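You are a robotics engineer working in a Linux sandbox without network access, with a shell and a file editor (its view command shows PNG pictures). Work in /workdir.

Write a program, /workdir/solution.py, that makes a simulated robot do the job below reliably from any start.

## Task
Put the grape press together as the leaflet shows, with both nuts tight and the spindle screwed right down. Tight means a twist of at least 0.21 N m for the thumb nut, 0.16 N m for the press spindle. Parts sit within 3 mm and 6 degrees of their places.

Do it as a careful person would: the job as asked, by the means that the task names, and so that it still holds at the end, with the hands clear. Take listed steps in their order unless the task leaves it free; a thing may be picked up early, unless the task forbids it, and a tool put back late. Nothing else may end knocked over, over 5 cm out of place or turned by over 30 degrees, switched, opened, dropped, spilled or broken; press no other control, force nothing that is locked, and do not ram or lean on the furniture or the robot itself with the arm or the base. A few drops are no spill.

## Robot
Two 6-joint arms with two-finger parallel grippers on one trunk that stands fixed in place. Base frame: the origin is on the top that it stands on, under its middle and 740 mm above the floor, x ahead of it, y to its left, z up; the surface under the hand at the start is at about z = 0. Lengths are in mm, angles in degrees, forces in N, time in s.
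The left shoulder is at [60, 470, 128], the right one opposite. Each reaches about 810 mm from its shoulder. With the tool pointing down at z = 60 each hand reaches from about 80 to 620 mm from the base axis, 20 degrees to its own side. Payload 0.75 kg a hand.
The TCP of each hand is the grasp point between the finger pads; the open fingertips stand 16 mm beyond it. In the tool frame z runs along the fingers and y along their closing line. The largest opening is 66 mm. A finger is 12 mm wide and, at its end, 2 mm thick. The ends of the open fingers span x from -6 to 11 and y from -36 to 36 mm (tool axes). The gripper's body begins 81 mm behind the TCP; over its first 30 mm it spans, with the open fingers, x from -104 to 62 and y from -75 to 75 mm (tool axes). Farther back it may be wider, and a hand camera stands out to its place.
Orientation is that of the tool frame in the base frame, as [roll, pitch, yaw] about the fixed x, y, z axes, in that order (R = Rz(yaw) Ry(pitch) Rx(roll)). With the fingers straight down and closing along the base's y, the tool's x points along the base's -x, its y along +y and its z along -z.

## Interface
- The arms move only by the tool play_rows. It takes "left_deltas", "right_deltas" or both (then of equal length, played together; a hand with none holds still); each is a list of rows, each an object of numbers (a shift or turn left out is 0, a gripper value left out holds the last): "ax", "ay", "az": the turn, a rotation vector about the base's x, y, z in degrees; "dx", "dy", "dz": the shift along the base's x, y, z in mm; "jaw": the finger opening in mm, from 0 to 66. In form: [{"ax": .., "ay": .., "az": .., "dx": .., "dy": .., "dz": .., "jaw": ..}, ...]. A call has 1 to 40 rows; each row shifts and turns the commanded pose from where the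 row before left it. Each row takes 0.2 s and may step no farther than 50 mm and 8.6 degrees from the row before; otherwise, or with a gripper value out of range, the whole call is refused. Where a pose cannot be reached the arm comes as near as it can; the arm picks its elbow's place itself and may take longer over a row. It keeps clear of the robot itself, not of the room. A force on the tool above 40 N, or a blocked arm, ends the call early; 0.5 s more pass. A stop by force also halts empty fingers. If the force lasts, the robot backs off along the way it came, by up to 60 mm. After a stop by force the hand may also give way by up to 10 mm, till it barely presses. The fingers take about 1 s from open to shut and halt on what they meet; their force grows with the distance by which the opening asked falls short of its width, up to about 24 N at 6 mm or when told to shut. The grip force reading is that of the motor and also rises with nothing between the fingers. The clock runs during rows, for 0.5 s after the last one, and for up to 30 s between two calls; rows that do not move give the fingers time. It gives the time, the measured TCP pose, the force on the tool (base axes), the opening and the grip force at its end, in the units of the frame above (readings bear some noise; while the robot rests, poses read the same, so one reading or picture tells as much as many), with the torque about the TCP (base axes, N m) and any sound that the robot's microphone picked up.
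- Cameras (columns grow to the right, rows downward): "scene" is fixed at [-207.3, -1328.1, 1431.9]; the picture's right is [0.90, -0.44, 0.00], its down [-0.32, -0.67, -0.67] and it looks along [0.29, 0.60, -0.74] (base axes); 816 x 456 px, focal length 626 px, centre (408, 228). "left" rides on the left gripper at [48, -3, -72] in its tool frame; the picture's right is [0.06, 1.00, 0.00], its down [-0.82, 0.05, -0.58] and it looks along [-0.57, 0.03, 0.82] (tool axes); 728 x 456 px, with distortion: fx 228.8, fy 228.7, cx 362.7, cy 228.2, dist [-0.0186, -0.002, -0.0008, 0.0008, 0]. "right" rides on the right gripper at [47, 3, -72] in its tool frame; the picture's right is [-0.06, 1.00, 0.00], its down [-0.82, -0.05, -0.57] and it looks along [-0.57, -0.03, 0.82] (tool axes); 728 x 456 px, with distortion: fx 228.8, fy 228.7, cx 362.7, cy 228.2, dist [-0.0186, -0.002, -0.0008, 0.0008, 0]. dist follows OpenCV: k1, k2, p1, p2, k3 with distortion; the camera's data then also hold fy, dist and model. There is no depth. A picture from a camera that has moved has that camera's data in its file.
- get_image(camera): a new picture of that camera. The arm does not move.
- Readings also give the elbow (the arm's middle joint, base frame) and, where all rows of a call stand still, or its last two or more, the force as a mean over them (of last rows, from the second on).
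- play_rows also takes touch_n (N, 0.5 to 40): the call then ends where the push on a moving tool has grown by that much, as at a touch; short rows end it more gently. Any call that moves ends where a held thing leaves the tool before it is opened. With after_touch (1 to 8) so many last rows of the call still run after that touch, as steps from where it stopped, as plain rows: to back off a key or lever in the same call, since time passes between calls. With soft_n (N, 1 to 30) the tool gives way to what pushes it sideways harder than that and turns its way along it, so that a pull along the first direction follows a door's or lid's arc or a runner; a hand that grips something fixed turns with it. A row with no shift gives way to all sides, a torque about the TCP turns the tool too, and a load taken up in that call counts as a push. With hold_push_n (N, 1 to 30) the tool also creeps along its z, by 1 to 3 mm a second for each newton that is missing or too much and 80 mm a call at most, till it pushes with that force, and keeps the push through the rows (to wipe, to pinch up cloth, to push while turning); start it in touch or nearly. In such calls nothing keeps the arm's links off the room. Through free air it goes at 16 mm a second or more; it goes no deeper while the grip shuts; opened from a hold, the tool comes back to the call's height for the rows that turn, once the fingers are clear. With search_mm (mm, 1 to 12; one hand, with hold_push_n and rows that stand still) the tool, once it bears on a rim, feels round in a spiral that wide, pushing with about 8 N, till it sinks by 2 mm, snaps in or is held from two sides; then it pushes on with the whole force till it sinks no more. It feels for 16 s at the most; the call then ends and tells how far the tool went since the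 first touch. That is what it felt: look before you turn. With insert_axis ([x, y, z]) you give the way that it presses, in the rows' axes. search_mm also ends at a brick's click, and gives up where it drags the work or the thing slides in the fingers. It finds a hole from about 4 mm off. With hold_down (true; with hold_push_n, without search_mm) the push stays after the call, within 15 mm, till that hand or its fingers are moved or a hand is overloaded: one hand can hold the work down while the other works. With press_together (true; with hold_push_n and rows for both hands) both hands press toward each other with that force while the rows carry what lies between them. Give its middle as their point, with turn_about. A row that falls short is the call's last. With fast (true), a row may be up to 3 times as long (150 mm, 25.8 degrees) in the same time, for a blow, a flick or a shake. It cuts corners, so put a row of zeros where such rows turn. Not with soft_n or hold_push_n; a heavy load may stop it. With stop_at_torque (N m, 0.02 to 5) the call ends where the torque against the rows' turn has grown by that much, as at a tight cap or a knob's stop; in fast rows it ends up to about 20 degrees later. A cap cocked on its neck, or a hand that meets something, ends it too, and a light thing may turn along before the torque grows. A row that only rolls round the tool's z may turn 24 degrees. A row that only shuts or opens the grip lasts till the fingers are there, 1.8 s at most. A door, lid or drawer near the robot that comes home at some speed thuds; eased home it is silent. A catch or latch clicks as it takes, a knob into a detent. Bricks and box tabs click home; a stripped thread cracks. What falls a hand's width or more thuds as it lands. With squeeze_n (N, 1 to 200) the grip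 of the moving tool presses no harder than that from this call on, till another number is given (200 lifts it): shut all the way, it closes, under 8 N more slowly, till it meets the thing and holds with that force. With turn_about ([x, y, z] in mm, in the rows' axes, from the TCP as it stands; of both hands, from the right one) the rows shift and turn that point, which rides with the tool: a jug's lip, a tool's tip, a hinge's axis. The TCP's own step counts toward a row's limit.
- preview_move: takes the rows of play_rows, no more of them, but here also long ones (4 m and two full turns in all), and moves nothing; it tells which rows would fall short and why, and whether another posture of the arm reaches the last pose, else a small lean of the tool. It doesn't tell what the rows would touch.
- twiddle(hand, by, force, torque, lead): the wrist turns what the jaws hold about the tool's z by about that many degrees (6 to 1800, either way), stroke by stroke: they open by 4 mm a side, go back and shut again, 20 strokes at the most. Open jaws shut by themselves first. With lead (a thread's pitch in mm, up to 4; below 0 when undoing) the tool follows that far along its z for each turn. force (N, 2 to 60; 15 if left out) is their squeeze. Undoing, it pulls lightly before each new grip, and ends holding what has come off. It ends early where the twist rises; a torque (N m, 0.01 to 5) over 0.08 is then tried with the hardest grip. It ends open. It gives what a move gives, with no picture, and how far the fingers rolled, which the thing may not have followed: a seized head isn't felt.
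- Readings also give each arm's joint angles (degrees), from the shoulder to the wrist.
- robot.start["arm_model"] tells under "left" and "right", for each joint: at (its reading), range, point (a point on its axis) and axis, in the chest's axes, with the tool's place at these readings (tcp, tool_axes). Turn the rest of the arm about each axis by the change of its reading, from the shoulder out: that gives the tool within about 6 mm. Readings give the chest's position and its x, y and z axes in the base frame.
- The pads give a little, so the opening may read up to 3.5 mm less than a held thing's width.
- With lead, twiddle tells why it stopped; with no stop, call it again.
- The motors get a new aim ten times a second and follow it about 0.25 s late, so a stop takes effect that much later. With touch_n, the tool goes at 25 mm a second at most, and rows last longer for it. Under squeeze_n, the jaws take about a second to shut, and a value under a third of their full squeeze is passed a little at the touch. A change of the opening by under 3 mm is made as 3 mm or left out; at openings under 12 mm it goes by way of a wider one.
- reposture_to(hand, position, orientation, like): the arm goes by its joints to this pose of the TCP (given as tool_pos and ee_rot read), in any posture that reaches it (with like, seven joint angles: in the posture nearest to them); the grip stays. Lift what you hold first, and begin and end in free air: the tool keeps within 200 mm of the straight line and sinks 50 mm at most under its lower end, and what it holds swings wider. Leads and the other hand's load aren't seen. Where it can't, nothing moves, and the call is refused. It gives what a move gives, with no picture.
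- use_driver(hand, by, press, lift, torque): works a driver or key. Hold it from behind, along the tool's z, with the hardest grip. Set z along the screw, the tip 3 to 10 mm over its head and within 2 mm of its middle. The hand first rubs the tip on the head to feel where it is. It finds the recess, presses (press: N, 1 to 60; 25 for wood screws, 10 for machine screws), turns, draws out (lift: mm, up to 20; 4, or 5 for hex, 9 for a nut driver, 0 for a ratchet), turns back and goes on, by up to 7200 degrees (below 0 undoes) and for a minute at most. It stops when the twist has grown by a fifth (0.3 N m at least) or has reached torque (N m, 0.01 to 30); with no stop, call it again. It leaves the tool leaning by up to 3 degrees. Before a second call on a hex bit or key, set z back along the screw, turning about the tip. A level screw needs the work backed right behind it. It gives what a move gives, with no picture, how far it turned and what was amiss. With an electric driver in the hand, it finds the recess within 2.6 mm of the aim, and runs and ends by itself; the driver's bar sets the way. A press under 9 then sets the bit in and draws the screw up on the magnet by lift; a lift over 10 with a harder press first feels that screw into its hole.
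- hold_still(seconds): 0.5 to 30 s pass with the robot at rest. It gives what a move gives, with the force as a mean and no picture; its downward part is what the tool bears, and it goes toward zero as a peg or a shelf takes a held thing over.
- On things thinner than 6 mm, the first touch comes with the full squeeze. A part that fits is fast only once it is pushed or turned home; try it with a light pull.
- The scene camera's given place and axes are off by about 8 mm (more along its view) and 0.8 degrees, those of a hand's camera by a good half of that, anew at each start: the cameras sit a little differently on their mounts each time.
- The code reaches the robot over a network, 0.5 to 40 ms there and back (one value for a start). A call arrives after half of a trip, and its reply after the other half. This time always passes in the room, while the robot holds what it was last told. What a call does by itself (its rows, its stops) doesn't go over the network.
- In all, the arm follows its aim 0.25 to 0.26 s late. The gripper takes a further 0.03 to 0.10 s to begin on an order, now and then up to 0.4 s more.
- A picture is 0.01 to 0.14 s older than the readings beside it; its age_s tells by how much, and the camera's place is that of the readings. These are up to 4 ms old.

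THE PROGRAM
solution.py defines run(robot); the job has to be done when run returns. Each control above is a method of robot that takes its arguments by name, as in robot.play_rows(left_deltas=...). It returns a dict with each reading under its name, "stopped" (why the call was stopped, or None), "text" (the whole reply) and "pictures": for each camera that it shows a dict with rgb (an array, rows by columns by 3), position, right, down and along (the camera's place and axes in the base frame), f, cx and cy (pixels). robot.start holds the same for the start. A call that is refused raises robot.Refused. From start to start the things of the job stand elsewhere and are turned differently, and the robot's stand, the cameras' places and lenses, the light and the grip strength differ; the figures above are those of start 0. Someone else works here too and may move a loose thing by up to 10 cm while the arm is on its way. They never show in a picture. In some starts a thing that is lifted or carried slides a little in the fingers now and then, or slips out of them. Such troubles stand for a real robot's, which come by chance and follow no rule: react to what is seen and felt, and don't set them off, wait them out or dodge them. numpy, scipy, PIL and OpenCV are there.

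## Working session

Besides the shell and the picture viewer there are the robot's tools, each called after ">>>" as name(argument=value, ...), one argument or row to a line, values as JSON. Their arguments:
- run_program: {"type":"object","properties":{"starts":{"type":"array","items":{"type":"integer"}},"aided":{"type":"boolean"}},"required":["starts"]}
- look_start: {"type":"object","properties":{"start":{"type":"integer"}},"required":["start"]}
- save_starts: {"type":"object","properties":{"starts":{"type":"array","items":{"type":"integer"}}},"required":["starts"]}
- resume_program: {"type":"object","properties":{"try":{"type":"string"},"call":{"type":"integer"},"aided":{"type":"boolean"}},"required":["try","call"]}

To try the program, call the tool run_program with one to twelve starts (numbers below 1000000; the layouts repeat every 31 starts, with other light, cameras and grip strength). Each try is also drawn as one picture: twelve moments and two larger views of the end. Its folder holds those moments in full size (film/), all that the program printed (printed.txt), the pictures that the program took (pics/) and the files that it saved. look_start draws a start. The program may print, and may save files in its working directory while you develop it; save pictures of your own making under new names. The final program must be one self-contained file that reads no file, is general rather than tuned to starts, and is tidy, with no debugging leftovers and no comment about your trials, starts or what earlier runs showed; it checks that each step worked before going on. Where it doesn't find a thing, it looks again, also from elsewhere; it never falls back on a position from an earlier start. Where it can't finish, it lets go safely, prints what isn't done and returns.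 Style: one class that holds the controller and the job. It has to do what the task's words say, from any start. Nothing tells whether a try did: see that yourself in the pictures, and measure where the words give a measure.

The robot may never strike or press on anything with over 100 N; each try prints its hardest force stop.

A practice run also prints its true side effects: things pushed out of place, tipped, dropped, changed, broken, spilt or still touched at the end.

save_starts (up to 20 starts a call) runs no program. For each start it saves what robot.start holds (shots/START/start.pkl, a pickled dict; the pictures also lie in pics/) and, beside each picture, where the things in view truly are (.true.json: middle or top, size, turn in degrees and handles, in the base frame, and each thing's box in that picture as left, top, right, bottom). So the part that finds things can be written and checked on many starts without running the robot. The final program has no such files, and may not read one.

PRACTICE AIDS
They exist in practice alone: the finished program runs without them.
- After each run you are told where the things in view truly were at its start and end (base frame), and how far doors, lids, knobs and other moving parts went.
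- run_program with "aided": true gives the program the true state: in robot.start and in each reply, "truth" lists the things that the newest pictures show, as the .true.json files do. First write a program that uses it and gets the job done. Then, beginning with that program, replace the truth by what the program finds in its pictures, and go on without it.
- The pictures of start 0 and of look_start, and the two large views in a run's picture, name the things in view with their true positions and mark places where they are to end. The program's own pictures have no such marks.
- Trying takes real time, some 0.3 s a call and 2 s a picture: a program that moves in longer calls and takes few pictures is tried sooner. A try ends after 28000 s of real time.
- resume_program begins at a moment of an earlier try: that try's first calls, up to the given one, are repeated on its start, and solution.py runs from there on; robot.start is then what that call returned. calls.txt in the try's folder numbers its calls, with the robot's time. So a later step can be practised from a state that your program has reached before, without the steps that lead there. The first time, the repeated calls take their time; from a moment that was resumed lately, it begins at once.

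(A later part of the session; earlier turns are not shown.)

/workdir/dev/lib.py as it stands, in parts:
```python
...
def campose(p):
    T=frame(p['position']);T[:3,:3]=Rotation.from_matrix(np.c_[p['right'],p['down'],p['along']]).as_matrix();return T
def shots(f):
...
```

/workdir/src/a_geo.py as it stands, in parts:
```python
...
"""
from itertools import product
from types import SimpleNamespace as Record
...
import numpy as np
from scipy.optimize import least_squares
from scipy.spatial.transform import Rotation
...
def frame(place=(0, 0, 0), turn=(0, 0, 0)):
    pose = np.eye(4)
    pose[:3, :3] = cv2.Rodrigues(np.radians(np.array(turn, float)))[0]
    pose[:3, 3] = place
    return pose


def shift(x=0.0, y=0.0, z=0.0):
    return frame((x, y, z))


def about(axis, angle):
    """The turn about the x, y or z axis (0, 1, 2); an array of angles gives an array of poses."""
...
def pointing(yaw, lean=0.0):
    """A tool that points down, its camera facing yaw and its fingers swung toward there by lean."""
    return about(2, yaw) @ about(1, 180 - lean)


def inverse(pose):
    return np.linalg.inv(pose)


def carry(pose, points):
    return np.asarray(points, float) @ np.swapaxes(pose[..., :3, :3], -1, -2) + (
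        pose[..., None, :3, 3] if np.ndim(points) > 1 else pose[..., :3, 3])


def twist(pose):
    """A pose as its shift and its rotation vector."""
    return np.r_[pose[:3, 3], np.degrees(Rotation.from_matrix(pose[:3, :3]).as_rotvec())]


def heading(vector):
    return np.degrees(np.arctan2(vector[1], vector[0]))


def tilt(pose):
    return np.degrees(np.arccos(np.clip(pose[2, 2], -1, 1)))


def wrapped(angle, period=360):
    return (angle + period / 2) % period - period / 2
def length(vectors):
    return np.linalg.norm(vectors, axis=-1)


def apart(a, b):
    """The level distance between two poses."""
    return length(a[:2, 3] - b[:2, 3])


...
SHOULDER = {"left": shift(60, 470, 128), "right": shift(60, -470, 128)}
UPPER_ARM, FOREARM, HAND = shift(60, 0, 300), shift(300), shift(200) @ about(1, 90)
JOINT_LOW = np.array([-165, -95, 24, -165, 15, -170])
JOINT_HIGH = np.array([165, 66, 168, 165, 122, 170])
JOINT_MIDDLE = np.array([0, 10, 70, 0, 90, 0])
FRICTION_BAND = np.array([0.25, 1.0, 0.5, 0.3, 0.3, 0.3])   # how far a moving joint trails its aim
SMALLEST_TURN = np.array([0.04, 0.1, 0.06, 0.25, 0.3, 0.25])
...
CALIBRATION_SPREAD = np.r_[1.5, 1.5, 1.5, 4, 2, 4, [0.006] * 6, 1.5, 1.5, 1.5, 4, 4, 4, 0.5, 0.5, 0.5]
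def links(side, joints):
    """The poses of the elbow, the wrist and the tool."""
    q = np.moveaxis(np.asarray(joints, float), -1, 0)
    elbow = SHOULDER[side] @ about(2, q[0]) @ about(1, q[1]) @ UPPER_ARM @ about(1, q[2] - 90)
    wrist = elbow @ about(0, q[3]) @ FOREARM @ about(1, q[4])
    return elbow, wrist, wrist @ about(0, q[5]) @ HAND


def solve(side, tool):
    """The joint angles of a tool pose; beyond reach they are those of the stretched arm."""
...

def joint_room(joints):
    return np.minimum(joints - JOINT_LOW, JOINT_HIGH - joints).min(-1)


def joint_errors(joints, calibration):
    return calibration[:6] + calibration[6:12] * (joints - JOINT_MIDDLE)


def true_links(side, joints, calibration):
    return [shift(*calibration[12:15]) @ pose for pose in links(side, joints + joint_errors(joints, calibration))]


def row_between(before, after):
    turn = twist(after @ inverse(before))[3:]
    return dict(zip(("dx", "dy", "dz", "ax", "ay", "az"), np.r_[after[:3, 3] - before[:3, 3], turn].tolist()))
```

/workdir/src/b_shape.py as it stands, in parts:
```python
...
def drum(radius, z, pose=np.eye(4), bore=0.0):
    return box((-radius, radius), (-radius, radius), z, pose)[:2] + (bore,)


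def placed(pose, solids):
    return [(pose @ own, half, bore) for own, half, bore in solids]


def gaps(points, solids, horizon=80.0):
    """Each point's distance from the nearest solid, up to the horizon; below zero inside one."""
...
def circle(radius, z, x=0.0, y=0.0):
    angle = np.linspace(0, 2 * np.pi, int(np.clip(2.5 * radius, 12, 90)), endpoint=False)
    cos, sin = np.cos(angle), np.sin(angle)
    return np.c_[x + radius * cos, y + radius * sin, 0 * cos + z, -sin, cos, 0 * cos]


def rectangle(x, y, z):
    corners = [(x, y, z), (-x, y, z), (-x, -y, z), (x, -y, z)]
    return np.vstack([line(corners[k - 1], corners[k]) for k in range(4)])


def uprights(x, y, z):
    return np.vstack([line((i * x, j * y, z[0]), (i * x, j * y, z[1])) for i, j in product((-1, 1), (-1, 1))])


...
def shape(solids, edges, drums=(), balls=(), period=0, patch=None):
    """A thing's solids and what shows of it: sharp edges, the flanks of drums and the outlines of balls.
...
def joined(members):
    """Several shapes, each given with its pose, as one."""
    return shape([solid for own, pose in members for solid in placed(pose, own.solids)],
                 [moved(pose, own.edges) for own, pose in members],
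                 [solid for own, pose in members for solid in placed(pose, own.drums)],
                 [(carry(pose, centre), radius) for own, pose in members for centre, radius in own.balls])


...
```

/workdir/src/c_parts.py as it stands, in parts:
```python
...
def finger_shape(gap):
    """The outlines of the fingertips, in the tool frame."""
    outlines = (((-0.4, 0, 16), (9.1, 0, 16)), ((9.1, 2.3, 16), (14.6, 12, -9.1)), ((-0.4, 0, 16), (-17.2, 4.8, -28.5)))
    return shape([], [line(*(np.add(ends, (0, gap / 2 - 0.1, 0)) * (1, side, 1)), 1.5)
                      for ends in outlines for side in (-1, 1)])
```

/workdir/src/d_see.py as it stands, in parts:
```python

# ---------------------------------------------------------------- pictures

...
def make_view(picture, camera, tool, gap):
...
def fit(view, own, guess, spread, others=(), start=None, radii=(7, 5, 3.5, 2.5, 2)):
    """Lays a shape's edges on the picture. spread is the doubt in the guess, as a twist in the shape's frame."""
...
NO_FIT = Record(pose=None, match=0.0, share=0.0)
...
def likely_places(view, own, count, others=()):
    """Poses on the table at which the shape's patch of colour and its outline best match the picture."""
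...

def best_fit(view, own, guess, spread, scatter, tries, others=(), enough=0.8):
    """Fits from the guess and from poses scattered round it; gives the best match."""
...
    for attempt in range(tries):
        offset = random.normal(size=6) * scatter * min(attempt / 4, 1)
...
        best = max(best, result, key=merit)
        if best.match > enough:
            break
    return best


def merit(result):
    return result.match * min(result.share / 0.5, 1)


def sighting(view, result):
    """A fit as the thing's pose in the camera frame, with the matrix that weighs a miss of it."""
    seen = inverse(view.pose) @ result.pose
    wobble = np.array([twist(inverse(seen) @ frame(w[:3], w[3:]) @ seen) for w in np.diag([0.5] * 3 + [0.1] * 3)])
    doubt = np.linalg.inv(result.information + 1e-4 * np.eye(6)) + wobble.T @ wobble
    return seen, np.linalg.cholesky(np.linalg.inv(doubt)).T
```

```bash
cd /workdir/src; python - <<'E'
s=open('a_geo.py').read()
s=s.replace('''JOINT_LOW = np.array([-165, -95, 24, -165, 15, -170])
JOINT_HIGH = np.array([165, 66, 168, 165, 122, 170])
''','''JOINT_LOW = {"left": np.array([-75, -95, 24, -120, 15, -168]), "right": np.array([-110, -95, 24, -120, 15, -168])}
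JOINT_HIGH = {"left": np.array([75, 66, 165, 120, 121, 168]), "right": np.array([75, 66, 165, 120, 121, 168])}
''').replace('''def joint_room(joints):
    return np.minimum(joints - JOINT_LOW, JOINT_HIGH - joints).min(-1)''','''def joint_room(side, joints):
    return np.minimum(joints - JOINT_LOW[side], JOINT_HIGH[side] - joints).min(-1)''')
s=s.replace('''    """A pose as its shift and its rotation vector."""
    return np.r_[pose[:3, 3], np.degrees(Rotation.from_matrix(pose[:3, :3]).as_rotvec())]
''','''    """A pose as its shift and its rotation vector."""
    return np.concatenate([pose[..., :3, 3], Rotation.from_matrix(pose[..., :3, :3]).as_rotvec(degrees=True)], -1)


def between(a, b, share):
    turn = frame(turn=share * twist(inverse(a) @ b)[3:])
    return shift(*(share * (b[:3, 3] - a[:3, 3]))) @ a @ turn


def level(pose):
    """The pose set down flat on the table."""
    return shift(*pose[:2, 3]) @ about(2, heading(pose[:, 0]))
''')
s=s.replace("from scipy.optimize import least_squares","from scipy.optimize import least_squares, linear_sum_assignment")
s+='''

def calibrated(mounts, sightings):
    """The calibration of each arm and the pan's pose that best explain the sightings of the pan and the fingers.

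    A sighting is a side, its joints (None for the fingers), the pose in the camera frame and its weights."""
    def unpack(values):
        return {"left": values[:21], "right": values[21:42]}, shift(*values[42:44]) @ about(2, values[44])

    def misses(values):
        calibrations, pan = unpack(values)
        cameras = {side: mounts[side] @ frame(own[15:18], own[18:]) for side, own in calibrations.items()}
        errors = [values[:42] / np.tile(CALIBRATION_SPREAD, 2)]
        for (side, of_pan), (joints, seen, weights) in groups.items():
            pose = cameras[side] @ seen
            if of_pan:
                pose = inverse(pan) @ true_links(side, joints, calibrations[side])[2] @ pose
            error = (weights @ twist(inverse(pose))[..., None])[..., 0]
            errors.append((error / (1 + np.square(error).sum(1, keepdims=True) / 30) ** 0.35).ravel())
        return np.concatenate(errors)

    groups, start = {}, np.zeros(45)
    for side, joints, seen, weights in sightings:
        groups.setdefault((side, joints is not None), []).append((joints, seen, weights))
        if joints is not None:
            pan = links(side, joints)[2] @ mounts[side] @ seen
            start[42:] = *pan[:2, 3], heading(pan[:, 0])
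    groups = {key: [np.array(column) for column in zip(*rows)] for key, rows in groups.items()}
    return unpack(least_squares(misses, start, x_scale=np.r_[np.tile(CALIBRATION_SPREAD, 2), 5, 5, 1], ftol=1e-5).x)
'''
open('a_geo.py','w').write(s)
s=open('d_see.py').read()
a=s.index('def best_fit(');b=s.index('def merit(')
s=s[:a]+'''def best_fit(view, own, guess, spread, tries, others=(), pivot=np.eye(4), enough=0.72):
    """Fits from the guess and from poses scattered round it; gives the best match.

    spread is a twist in the frame pivot, which is given in the shape's frame."""
    own, guess = joined([(own, inverse(pivot))]), guess @ pivot
    random, best = np.random.default_rng(0), NO_FIT
    for attempt in range(tries):
        offset = random.normal(size=6) * np.minimum(spread, (5, 5, 5, 3, 3, 3)) * min(attempt / 3, 1)
        result = fit(view, own, guess, spread, others, start=guess @ frame(offset[:3], offset[3:]))
        best = max(best, result, key=merit)
        if best.match > enough:
            break
    if best is not NO_FIT:
        best.pose = best.pose @ inverse(pivot)
    return best


'''+s[b:]
open('d_see.py','w').write(s)
E
cat > e_hand.py <<'E'


# ---------------------------------------------------------------- the hand and its grasps
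# Balls are rows of a centre and a radius.

PAD = np.array([3.5, 0, 10])   # the middle of the pads in the tool frame
WIDE = 66.0
FINGER_SECTIONS = np.array([(-70, -22, 22, 9, 28), (-45, -30, 28, 6, 25), (-20, -15, 17, 3, 16), (0, -7, 12.5, 1, 8),
                            (16, -2, 9.5, 0, 2.2)])   # at each z: from x, to x, from y, to y
BODY = np.array([(x, y, -92, 13) for x in (-17, 17) for y in range(-68, 69, 17)]
                + [(x, y, -104, 21) for x in (-50, -72, -94) for y in (-12, 12)]
                + [(52, 0, -86, 17), (62, 0, -108, 24), (-45, 0, -135, 32), (0, 0, -135, 45), (0, 0, -190, 42)], float)
FOREARM_BALLS = np.array([(x, 0, 0, 36) for x in range(0, 300, 40)], float)
ROBOT = [drum(52, (0, 900))] + [solid for side in (-1, 1) for solid in (
    drum(108, (0, 25), shift(60, side * 470)), drum(68, (0, 165), shift(60, side * 470)))]


def hand_balls(gap):
    balls = []
    for z in (16, 10, 3, -5, -14, -24, -35, -46, -58, -70):
        x0, x1, y0, y1 = (np.interp(z, FINGER_SECTIONS[:, 0], column) for column in FINGER_SECTIONS.T[1:])
        balls += [(x, side * (gap / 2 + y), z, 0)
                  for x, y, side in product(np.linspace(x0, x1, 2 + int((x1 - x0) / 14)), (y0, y1), (-1, 1))]
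    return np.vstack([balls, BODY])


def skin(solids):
    """Balls of no radius along the solids' outer lines."""
    balls = []
    for pose, (x, y, z), bore in solids:
        edges = [circle(x, height)[::2] for height in np.linspace(-z, z, 2 + int(z / 7))] if bore is not None else [
            rectangle(x, y, -z)[::2], rectangle(x, y, z)[::2], uprights(x, y, (-z, z))[::4]]
        balls.append(carry(pose, np.vstack(edges)[:, :3]))
    return np.pad(np.vstack(balls), ((0, 0), (0, 1)))


def room(poses, balls, solids, table=True):
    """For each pose, how far the balls that ride on it are from the solids and from the table."""
    points = carry(poses, balls[:, :3])
    nearest = gaps(points.reshape(-1, 3), solids).reshape(points.shape[:-1])
    return ((np.minimum(nearest, points[..., 2]) if table else nearest) - balls[:, 3]).min(-1)


def grasp(point, width, yaw=0, lean=0, roll=0, cost=0.0):
    """The pads' middle at a point of a part, with the hand leaning about the closing line and rolled across it."""
    return Record(pose=shift(*point) @ pointing(yaw, lean) @ about(0, roll) @ shift(*-PAD), width=width,
                  cost=cost + abs(lean) / 20 + (lean < 0) * 0.3)


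def leaning(x, y, tips, width, leans, yaw=0, cost=0.0):
    """Grasps whose fingertips reach down to the height tips."""
    return [grasp((x, y, tips + 6 * (np.cos(np.radians(lean)) + np.sin(np.radians(abs(lean))))), width, yaw, lean, cost=cost)
            for lean in leans]


LEANS = (0, 10, 20, 30, 42, -12, -24, -36, -46)
STAVE.grasps = (leaning(0, 0, 71, 12, LEANS[:8]) + leaning(0, 0, 78, 12, (0, 10), cost=1.5)
                + leaning(0, 0, 73, 28, LEANS[:8], 90, cost=1.0))
DRAIN.grasps = leaning(0, 0, 16, 17, LEANS)
PLATE.grasps = leaning(0, 0, 60, 34, LEANS)
HOOP.grasps = leaning(0, 74.6, 3, 19, LEANS) + leaning(0, -74.6, 3, 19, LEANS)
BEAM.grasps = leaning(0, 0, 4, 31, LEANS)
NUT.grasps = leaning(0, 0, 2.5, 31, LEANS)
SPINDLE.grasps = [grasp((0, -26, BAR_HEIGHT), 9, yaw, lean, roll, cost=(yaw < 0) * 0.7)
                  for yaw, lean, roll in product((90, -90), (0, 20, -20), (-115, -90, -70, -58, 58, 70, 90, 115))]
BAR_GRASP = grasp((0, 0, BAR_HEIGHT - 2), 26, 90)


def alike(own, pose):
    """The poses in which a shape looks just as it does in this one."""
    return pose @ about(2, np.arange(0, 360, own.period or 15))


def camera_on(target, distance, turn):
    """The tool pose with this turn from which the camera sees the target well above the fingers."""
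    return shift(*(target - carry(turn, np.array([48, 0, -72]) + distance * np.array([-0.12, 0, 1])))) @ turn


class Setback(Exception):
    """A step went wrong; it may be tried again."""
E
cat > f_move.py <<'E'


class Assembler:
    """Drives both arms, keeps track of the things on the table and does the job."""

    def __init__(self, robot):
        self.robot, self.random = robot, np.random.default_rng(1)
        self.things, self.pan, self.done = [], None, []
        self.unknown = [box((100, 800), (-700, 700), (0, 195))]   # stands for what has not been found yet
        self.arms = {side: Record(side=side, outward=np.sign(pose[1, 3]), calibration=np.zeros(21), bias=np.zeros(6),
                                  way=np.zeros(6), aim=None, held=None, grip=None, parked=False)
                     for side, pose in SHOULDER.items()}
        self.sense(robot.start)
        for arm in self.arms.values():
            picture = robot.start["pictures"][arm.side]
            camera = frame(picture["position"])
            camera[:3, :3] = Rotation.from_matrix(np.c_[picture["right"], picture["down"], picture["along"]]).as_matrix()
            arm.mount = inverse(links(arm.side, arm.joints)[2]) @ camera

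    # ------------------------------------------------------------ moving

    def sense(self, reply):
        for side, arm in self.arms.items():
            reading = frame(reply[f"{side}_tool_pos"])
            reading[:3, :3] = Rotation.from_euler("xyz", reply[f"{side}_ee_rot"], degrees=True).as_matrix()
            arm.joints, arm.gap = solve(side, reading), reply[f"{side}_finger_gap"]
        return reply

    def tool(self, arm, joints=None):
        return true_links(arm.side, arm.joints if joints is None else joints, arm.calibration)[2]

    def posture(self, arm, tool, give=0.0, point=PAD):
        """The joints that put the tool at this pose, or None. To reach it, it may lean by give about its point."""
        spot = carry(tool, point)
        outward = shift(*spot) @ about(2, heading(spot - SHOULDER[arm.side][:3, 3]))
        for lean in np.linspace(0, give, int(np.ceil(give / 2)) + 1):
            joints = solve(arm.side, shift(*-arm.calibration[12:15]) @ outward @ about(1, -lean) @ inverse(outward) @ tool)
            joints -= joint_errors(joints, arm.calibration)
            if joint_room(arm.side, joints) >= 0:
                return joints
        return None

    def take_aim(self, arm):
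        """Makes the commanded pose known again, by commanding the one that the arm is in. For free air only."""
        aim = np.clip(arm.joints + arm.bias, JOINT_LOW[arm.side], JOINT_HIGH[arm.side])
        pose = links(arm.side, aim)[2]
        try:
            self.sense(self.robot.reposture_to(hand=arm.side, position=pose[:3, 3].tolist(), orientation=Rotation.from_matrix(
                pose[:3, :3]).as_euler("xyz", degrees=True).tolist()))
        except self.robot.Refused:
            arm.aim = aim if arm.aim is None else arm.aim
        else:
            arm.aim, arm.sure = aim, True

    def play(self, arm, path, learn=False, **options):
        """Takes the joints along a path, a posture a row. A joint's aim leads it by its friction and its sag.

        Tells whether the rows ran to their end."""
        resting, rows, stirred = arm.joints.copy(), [], np.zeros(6, bool)
        for joints in path:
            go = np.abs(joints - resting) > SMALLEST_TURN
            arm.way[go], resting[go], stirred = np.sign(joints - resting)[go], joints[go], stirred | go
            aim = np.where(go, joints + arm.bias + arm.way * FRICTION_BAND, arm.aim)
            row = row_between(*links(arm.side, [arm.aim, aim])[2])
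            size = length(np.reshape(list(row.values()), (2, 3)))
            parts = int(max(size / (49, 8.5))) + 1
            rows += [{name: value / parts for name, value in row.items()}] * parts
            arm.aim = aim
        for first in range(0, len(rows), 40):
            reply = self.sense(self.robot.play_rows(**{f"{arm.side}_deltas": rows[first:first + 40]}, **options))
            if reply["stopped"] or "out of reach" in reply["text"]:
                arm.aim, arm.sure = arm.joints.copy(), False
                return False
        if learn:
            arm.bias = np.clip(arm.bias + 0.7 * stirred * np.clip(resting - arm.joints, -1, 1), -3.5, 3.5)
        return True

    def paced(self, arm, start, goal, step):
        """The shares of a way, one for each row, at so many mm a row, with a gentle start and end."""
        tools = links(arm.side, np.linspace(start, goal, 9))[2]
        moves = twist(inverse(tools[:-1]) @ tools[1:])
        count = int(np.ceil(max(length(moves[:, :3]).sum() / step, length(moves[:, 3:]).sum() / 7, 1)))
        if count < 3:
            return np.linspace(0, 1, count + 1)[1:]
        return np.r_[np.linspace(0.5 / count, 1 - 0.5 / count, count), 1 - 0.12 / count, 1]

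    def glide(self, arm, goal, step=12.0):
        """Moves the tool in a straight line to these joints."""
        ends = links(arm.side, [arm.joints, goal])[2]
        return self.play(arm, [solve(arm.side, between(*ends, share)) for share in self.paced(arm, arm.joints, goal, step)])

    def spare_wrist(self, arm, joints, point, slack):
        """The joints, but with wrist joints left alone that are within slack, since they move in jerks.

        The first three joints make up for it at the tool's point."""
        spared = np.where((np.abs(joints - arm.joints) < slack) & (np.arange(6) > 2), arm.joints, joints)
        for _ in range(3):
            spots = carry(self.tool(arm, spared + 0.01 * np.eye(4, 6, -1)), point)
            spared[:3] += np.linalg.solve((spots[1:] - spots[0]).T / 0.01, carry(self.tool(arm, joints), point) - spots[0])
        return spared if joint_room(arm.side, spared) > -0.6 else joints

    def settle(self, arm, joints, tolerance=1.5, point=PAD):
        for _ in range(4):
            goal = self.spare_wrist(arm, joints, point, 1.0)
            if (goal[3:] == arm.joints[3:]).all() and length(
                    carry(self.tool(arm, goal), point) - carry(self.tool(arm), point)) < tolerance:
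                break
            self.play(arm, [goal], learn=True)

    def set_jaw(self, arm, opening, **options):
        if abs(opening - arm.gap) > 2:
            self.sense(self.robot.play_rows(**{f"{arm.side}_deltas": [{"jaw": float(opening)}]}, **options))

    # ------------------------------------------------------------ keeping clear

    def solids(self, without=()):
        return [solid for thing in self.things if all(thing is not other for other in without)
                for solid in placed(thing.pose, thing.shape.solids)]

    def obstacles(self, arm, without=()):
        """All but the table that the arm has to keep clear of. The wall on the left stands beyond the parts."""
        wall = max([590] + [carry(thing.pose, thing.shape.edges[:, :3])[:, 1].max() + 45 for thing in self.things])
        return (self.solids([*without, arm.held]) + ROBOT + self.unknown + [box((-400, 1200), (wall, 1000), (0, 1200))])

    def other_arm(self, arm):
        other = next(other for other in self.arms.values() if other is not arm)
        elbow, _, tool = true_links(other.side, other.joints, other.calibration)
        return [box((-40, 340), (-40, 40), (-40, 40), elbow), box((-115, 75), (-82, 82), (-190, 16), tool)]

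    def clearance(self, arm, joints, solids):
        elbow, _, tool = true_links(arm.side, joints, arm.calibration)
        balls = hand_balls(arm.gap)
        if arm.held:
            balls = np.vstack([balls, skin(placed(arm.grip, arm.held.shape.solids))])
        return np.minimum(room(tool, balls, solids), room(elbow, FOREARM_BALLS, solids))

    def route(self, arm, goal):
        """Postures through which the arm gets to these joints with room to spare, or None."""
        solids, start = self.obstacles(arm) + self.other_arm(arm), arm.joints
        ends = self.tool(arm, np.array([start, goal]))[:, :3, 3]
        spare = self.clearance(arm, np.array([start, goal]), solids) - 1.5
        checked = {}

        def free(a, b):
            if (key := (a.tobytes(), b.tobytes())) not in checked:
                path = np.linspace(a, b, len(self.paced(arm, a, b, 14)) * 3 // 2 + 2)
                away = length(self.tool(arm, path)[:, None, :3, 3] - ends)
                needed = np.minimum((spare + 0.2 * away).min(1), 24)
                checked[key] = all((self.clearance(arm, path[k::4], solids) >= needed[k::4]).all() for k in (2, 0, 1, 3)
                                   if k < len(path))
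            return checked[key]

        def raised(joints, angle):
            return np.clip(joints + angle * np.array([0, -1, 0, 0, 0.5, 0]), JOINT_LOW[arm.side], JOINT_HIGH[arm.side])

        def detours():
            for up, down in sorted(product((0, 6, 12, 20, 30, 42), repeat=2), key=sum):
                yield [raised(joints, angle) for joints, angle in ((start, up), (goal, down)) if angle]
            for _ in range(150):
                yield [raised(joints + self.random.normal(size=6) * (6, 6, 12, 0, 10, 15), self.random.uniform(0, 35))
                       for joints in (start, goal)]

        for vias in detours():
            stops = [start, *vias, goal]
            legs = list(zip(stops, stops[1:]))
            if all(free(a, b) for a, b in legs[::2] + legs[1::2]):
                return stops
        return None

    def travel(self, arm, goal):
        """Goes through free air to these joints, after the other arm has made way."""
        for other in self.arms.values():
            if other is not arm and not other.parked and self.pan:
                self.park(other)
        if not arm.sure:
            self.take_aim(arm)
        stops = self.route(arm, goal)
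        if stops is None:
            raise Setback("no free way for the arm")
        arm.parked = False
        if not self.play(arm, [a + share * (b - a) for a, b in zip(stops, stops[1:]) for share in self.paced(arm, a, b, 32)]):
            raise Setback("the arm was stopped on its way")

    def park(self, arm):
        arm.parked = True
        try:
            self.travel(arm, self.posture(arm, shift(290, 420 * arm.outward, 300) @ pointing(-15 * arm.outward)))
        except Setback:
            arm.parked = False
            raise
        arm.parked = True
E
sed -i 's/way=np.zeros(6), aim=None, held=None/way=np.zeros(6), aim=None, sure=False, held=None/' f_move.py
cat > g_look.py <<'E'

    # ------------------------------------------------------------ seeing

    def snap(self, arm):
        picture = self.robot.get_image(camera=arm.side)["pictures"][arm.side]
        return Record(arm=arm, picture=picture, joints=arm.joints, gap=arm.gap)

    def view(self, shot):
        arm, tool = shot.arm, self.tool(shot.arm, shot.joints)
        return make_view(shot.picture, tool @ arm.mount @ frame(arm.calibration[15:18], arm.calibration[18:]), tool, shot.gap)

    def vantage(self, arm, target, distance, swing=0, lean=0, roll=0):
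        """Joints from which the camera sees the target, as near to the asked side, lean and roll as can be."""
        facing = heading(np.subtract(target[:2], SHOULDER[arm.side][:2, 3])) + swing
        solids = self.obstacles(arm)
        trials = product((0, 10, -10, 20, -20, 32, -32, 44), (0, 45, -45, 90, -90), (0, 40, 80, 130))
        for more, turn, back in sorted(trials, key=lambda trial: np.abs(trial) @ (1, 0.2, 0.3)):
            joints = self.posture(arm, camera_on(target, distance + back, pointing(facing + turn, lean + more) @ about(2, roll)))
            if joints is not None and self.clearance(arm, joints, solids) > 25:
                return joints
        raise Setback("no place to look from")

    def look_at(self, arm, target, distance, **stance):
        self.travel(arm, self.vantage(arm, np.array(target, float), distance, **stance))
        return self.snap(arm)

    def survey(self, arm, y):
        """Pictures of a strip of the table on this arm's side."""
        shots = []
        for x in (90, 260, 430, 590):
            with suppress(Setback):
                swing = -heading((x - 60, arm.outward * (y - 470)))
                shots.append(self.look_at(arm, (x, arm.outward * y, 0), 400, swing=swing, lean=(x - 260) / 20))
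        return shots

    def calibrate(self, shots):
        """Works out how the arms and their cameras are truly bent, from the fingertips and from views of the pan."""
        mounts, sightings, pan = {side: arm.mount for side, arm in self.arms.items()}, [], None

        def learn(shot):
            nonlocal pan
            view, known = self.view(shot), sum(side == shot.arm.side for side, *_ in sightings) > 3
            guesses = [pan] if known else likely_places(view, PAN, 3 if pan is None else 1)
            if pan is not None:
                guesses = [shift(*guess[:3, 3]) @ level(shift(*-pan[:3, 3]) @ pan) for guess in guesses]
            result = max((best_fit(view, PAN, guess, (40, 40, 30, 6, 6, 10), 20) for guess in guesses), key=merit, default=NO_FIT)
            if result.match < 0.58 or result.share < 0.45:
                return False
            sightings.append((shot.arm.side, shot.joints, *sighting(view, result)))
            calibrations, pan = calibrated(mounts, sightings)
            for side, arm in self.arms.items():
                arm.calibration = calibrations[side]
            return True

        for arm in self.arms.values():
            best = NO_FIT
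            for shot in (shot for shot in shots if shot.arm is arm and best.match < 0.85):
                view = self.view(shot)
                view.free[:] = True
                result = best_fit(view, finger_shape(shot.gap), self.tool(arm, shot.joints), (6, 6, 6, 0.3, 0.3, 0.3), 60, enough=0.9)
                if result.match > best.match:
                    best, seen = result, sighting(view, result)
            if best.match > 0.5:
                sightings.append((arm.side, None, *seen))
        for arm in self.arms.values():
            self.stand_by(arm)
            good = 0
            for swing, lean, roll, distance in PAN_VIEWS:
                with suppress(Setback):
                    middle = (340, -30) if pan is None else pan[:2, 3]
                    good += learn(self.look_at(arm, (*middle, RING_TOP), distance, swing=swing, lean=lean, roll=roll))
                if good == 8:
                    break
            if good < 4:
                raise Setback("the pan was not found")
        self.pan = self.add("pan", PAN, pan)

    def add(self, name, own, pose, base=None):
        self.things.append(Record(name=name, shape=own, pose=pose, base=base, firm=base is not None, rest=np.eye(4)))
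        return self.things[-1]

    def relocate(self, thing, pose):
        """Moves a thing in the mind, with all that stands on it."""
        change = pose @ inverse(thing.pose)
        for member in self.things:
            if member is thing or member.base is thing:
                member.pose = change @ member.pose

    def observe(self, view, thing, doubt=3.0, tries=4):
        """Fits a thing that stands on the table, with all that is firm on it; tells whether it was seen."""
        members = [member for member in self.things if member is thing or member.base is thing and member.firm]
        ground = thing.pose @ inverse(thing.rest)
        own = joined([(member.shape, inverse(ground) @ member.pose) for member in members])
        tipping = 5.0 if thing.shape is SPINDLE else 0.7
        result = best_fit(view, own, level(ground), (doubt, doubt, 2.5, tipping, tipping, doubt / 2), tries, self.solids(members))
        if result.match < (0.42 if thing.shape is SPINDLE else 0.52) or result.share < 0.12:
            return False
        self.relocate(thing, result.pose @ thing.rest)
        return True

    def candidates(self, shots, own, others):
        results = [best_fit(view, own, guess, (15, 15, 3, 1, 1, 10), 3, others)
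                   for view in map(self.view, shots) for guess in likely_places(view, own, 3, others)]
        chosen = []
        for result in sorted(results, key=merit, reverse=True):
            if merit(result) > 0.25 and all(apart(result.pose, other.pose) > 20 for other in chosen):
                chosen.append(result)
        return chosen

    def find(self, arm, own, without=(), near=None):
        """Finds a shape on the table and makes sure of it from close by; gives its pose.

        It tries the last survey first, or the place near, and then looks from elsewhere."""
        others, sure = self.solids(without), 0.5 if own is LYING_SPINDLE else 0.62
        distance = 240 + 0.6 * np.ptp(own.edges[:, :3], axis=0).max()
        for stage in ("near", 330, 140, 520) if near is not None else ("known", 140, 520, 330):
            if stage == "near":
                shots = [self.look_at(arm, (*near[:2, 3], 0), 380)]
            else:
                shots = arm.shots if stage == "known" else self.survey(arm, stage)
            for candidate in self.candidates(shots, own, others)[:3]:
                with suppress(Setback):
                    view = self.view(self.look_at(arm, carry(candidate.pose, (0, 0, own.patch[1])), distance))
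                    guesses = [candidate.pose] + [guess for guess in likely_places(view, own, 3, others)
                                                  if apart(guess, candidate.pose) < 60]
                    result = max((best_fit(view, own, guess, (10, 10, 3, 2, 2, 10), 5, others) for guess in guesses), key=merit)
                    if merit(result) > sure and abs(result.pose[2, 3]) < 9:
                        return result.pose
        return None
E
sed -i 's/^from itertools import product/from contextlib import suppress\nfrom itertools import product/' a_geo.py
```

```text
(no output)
```

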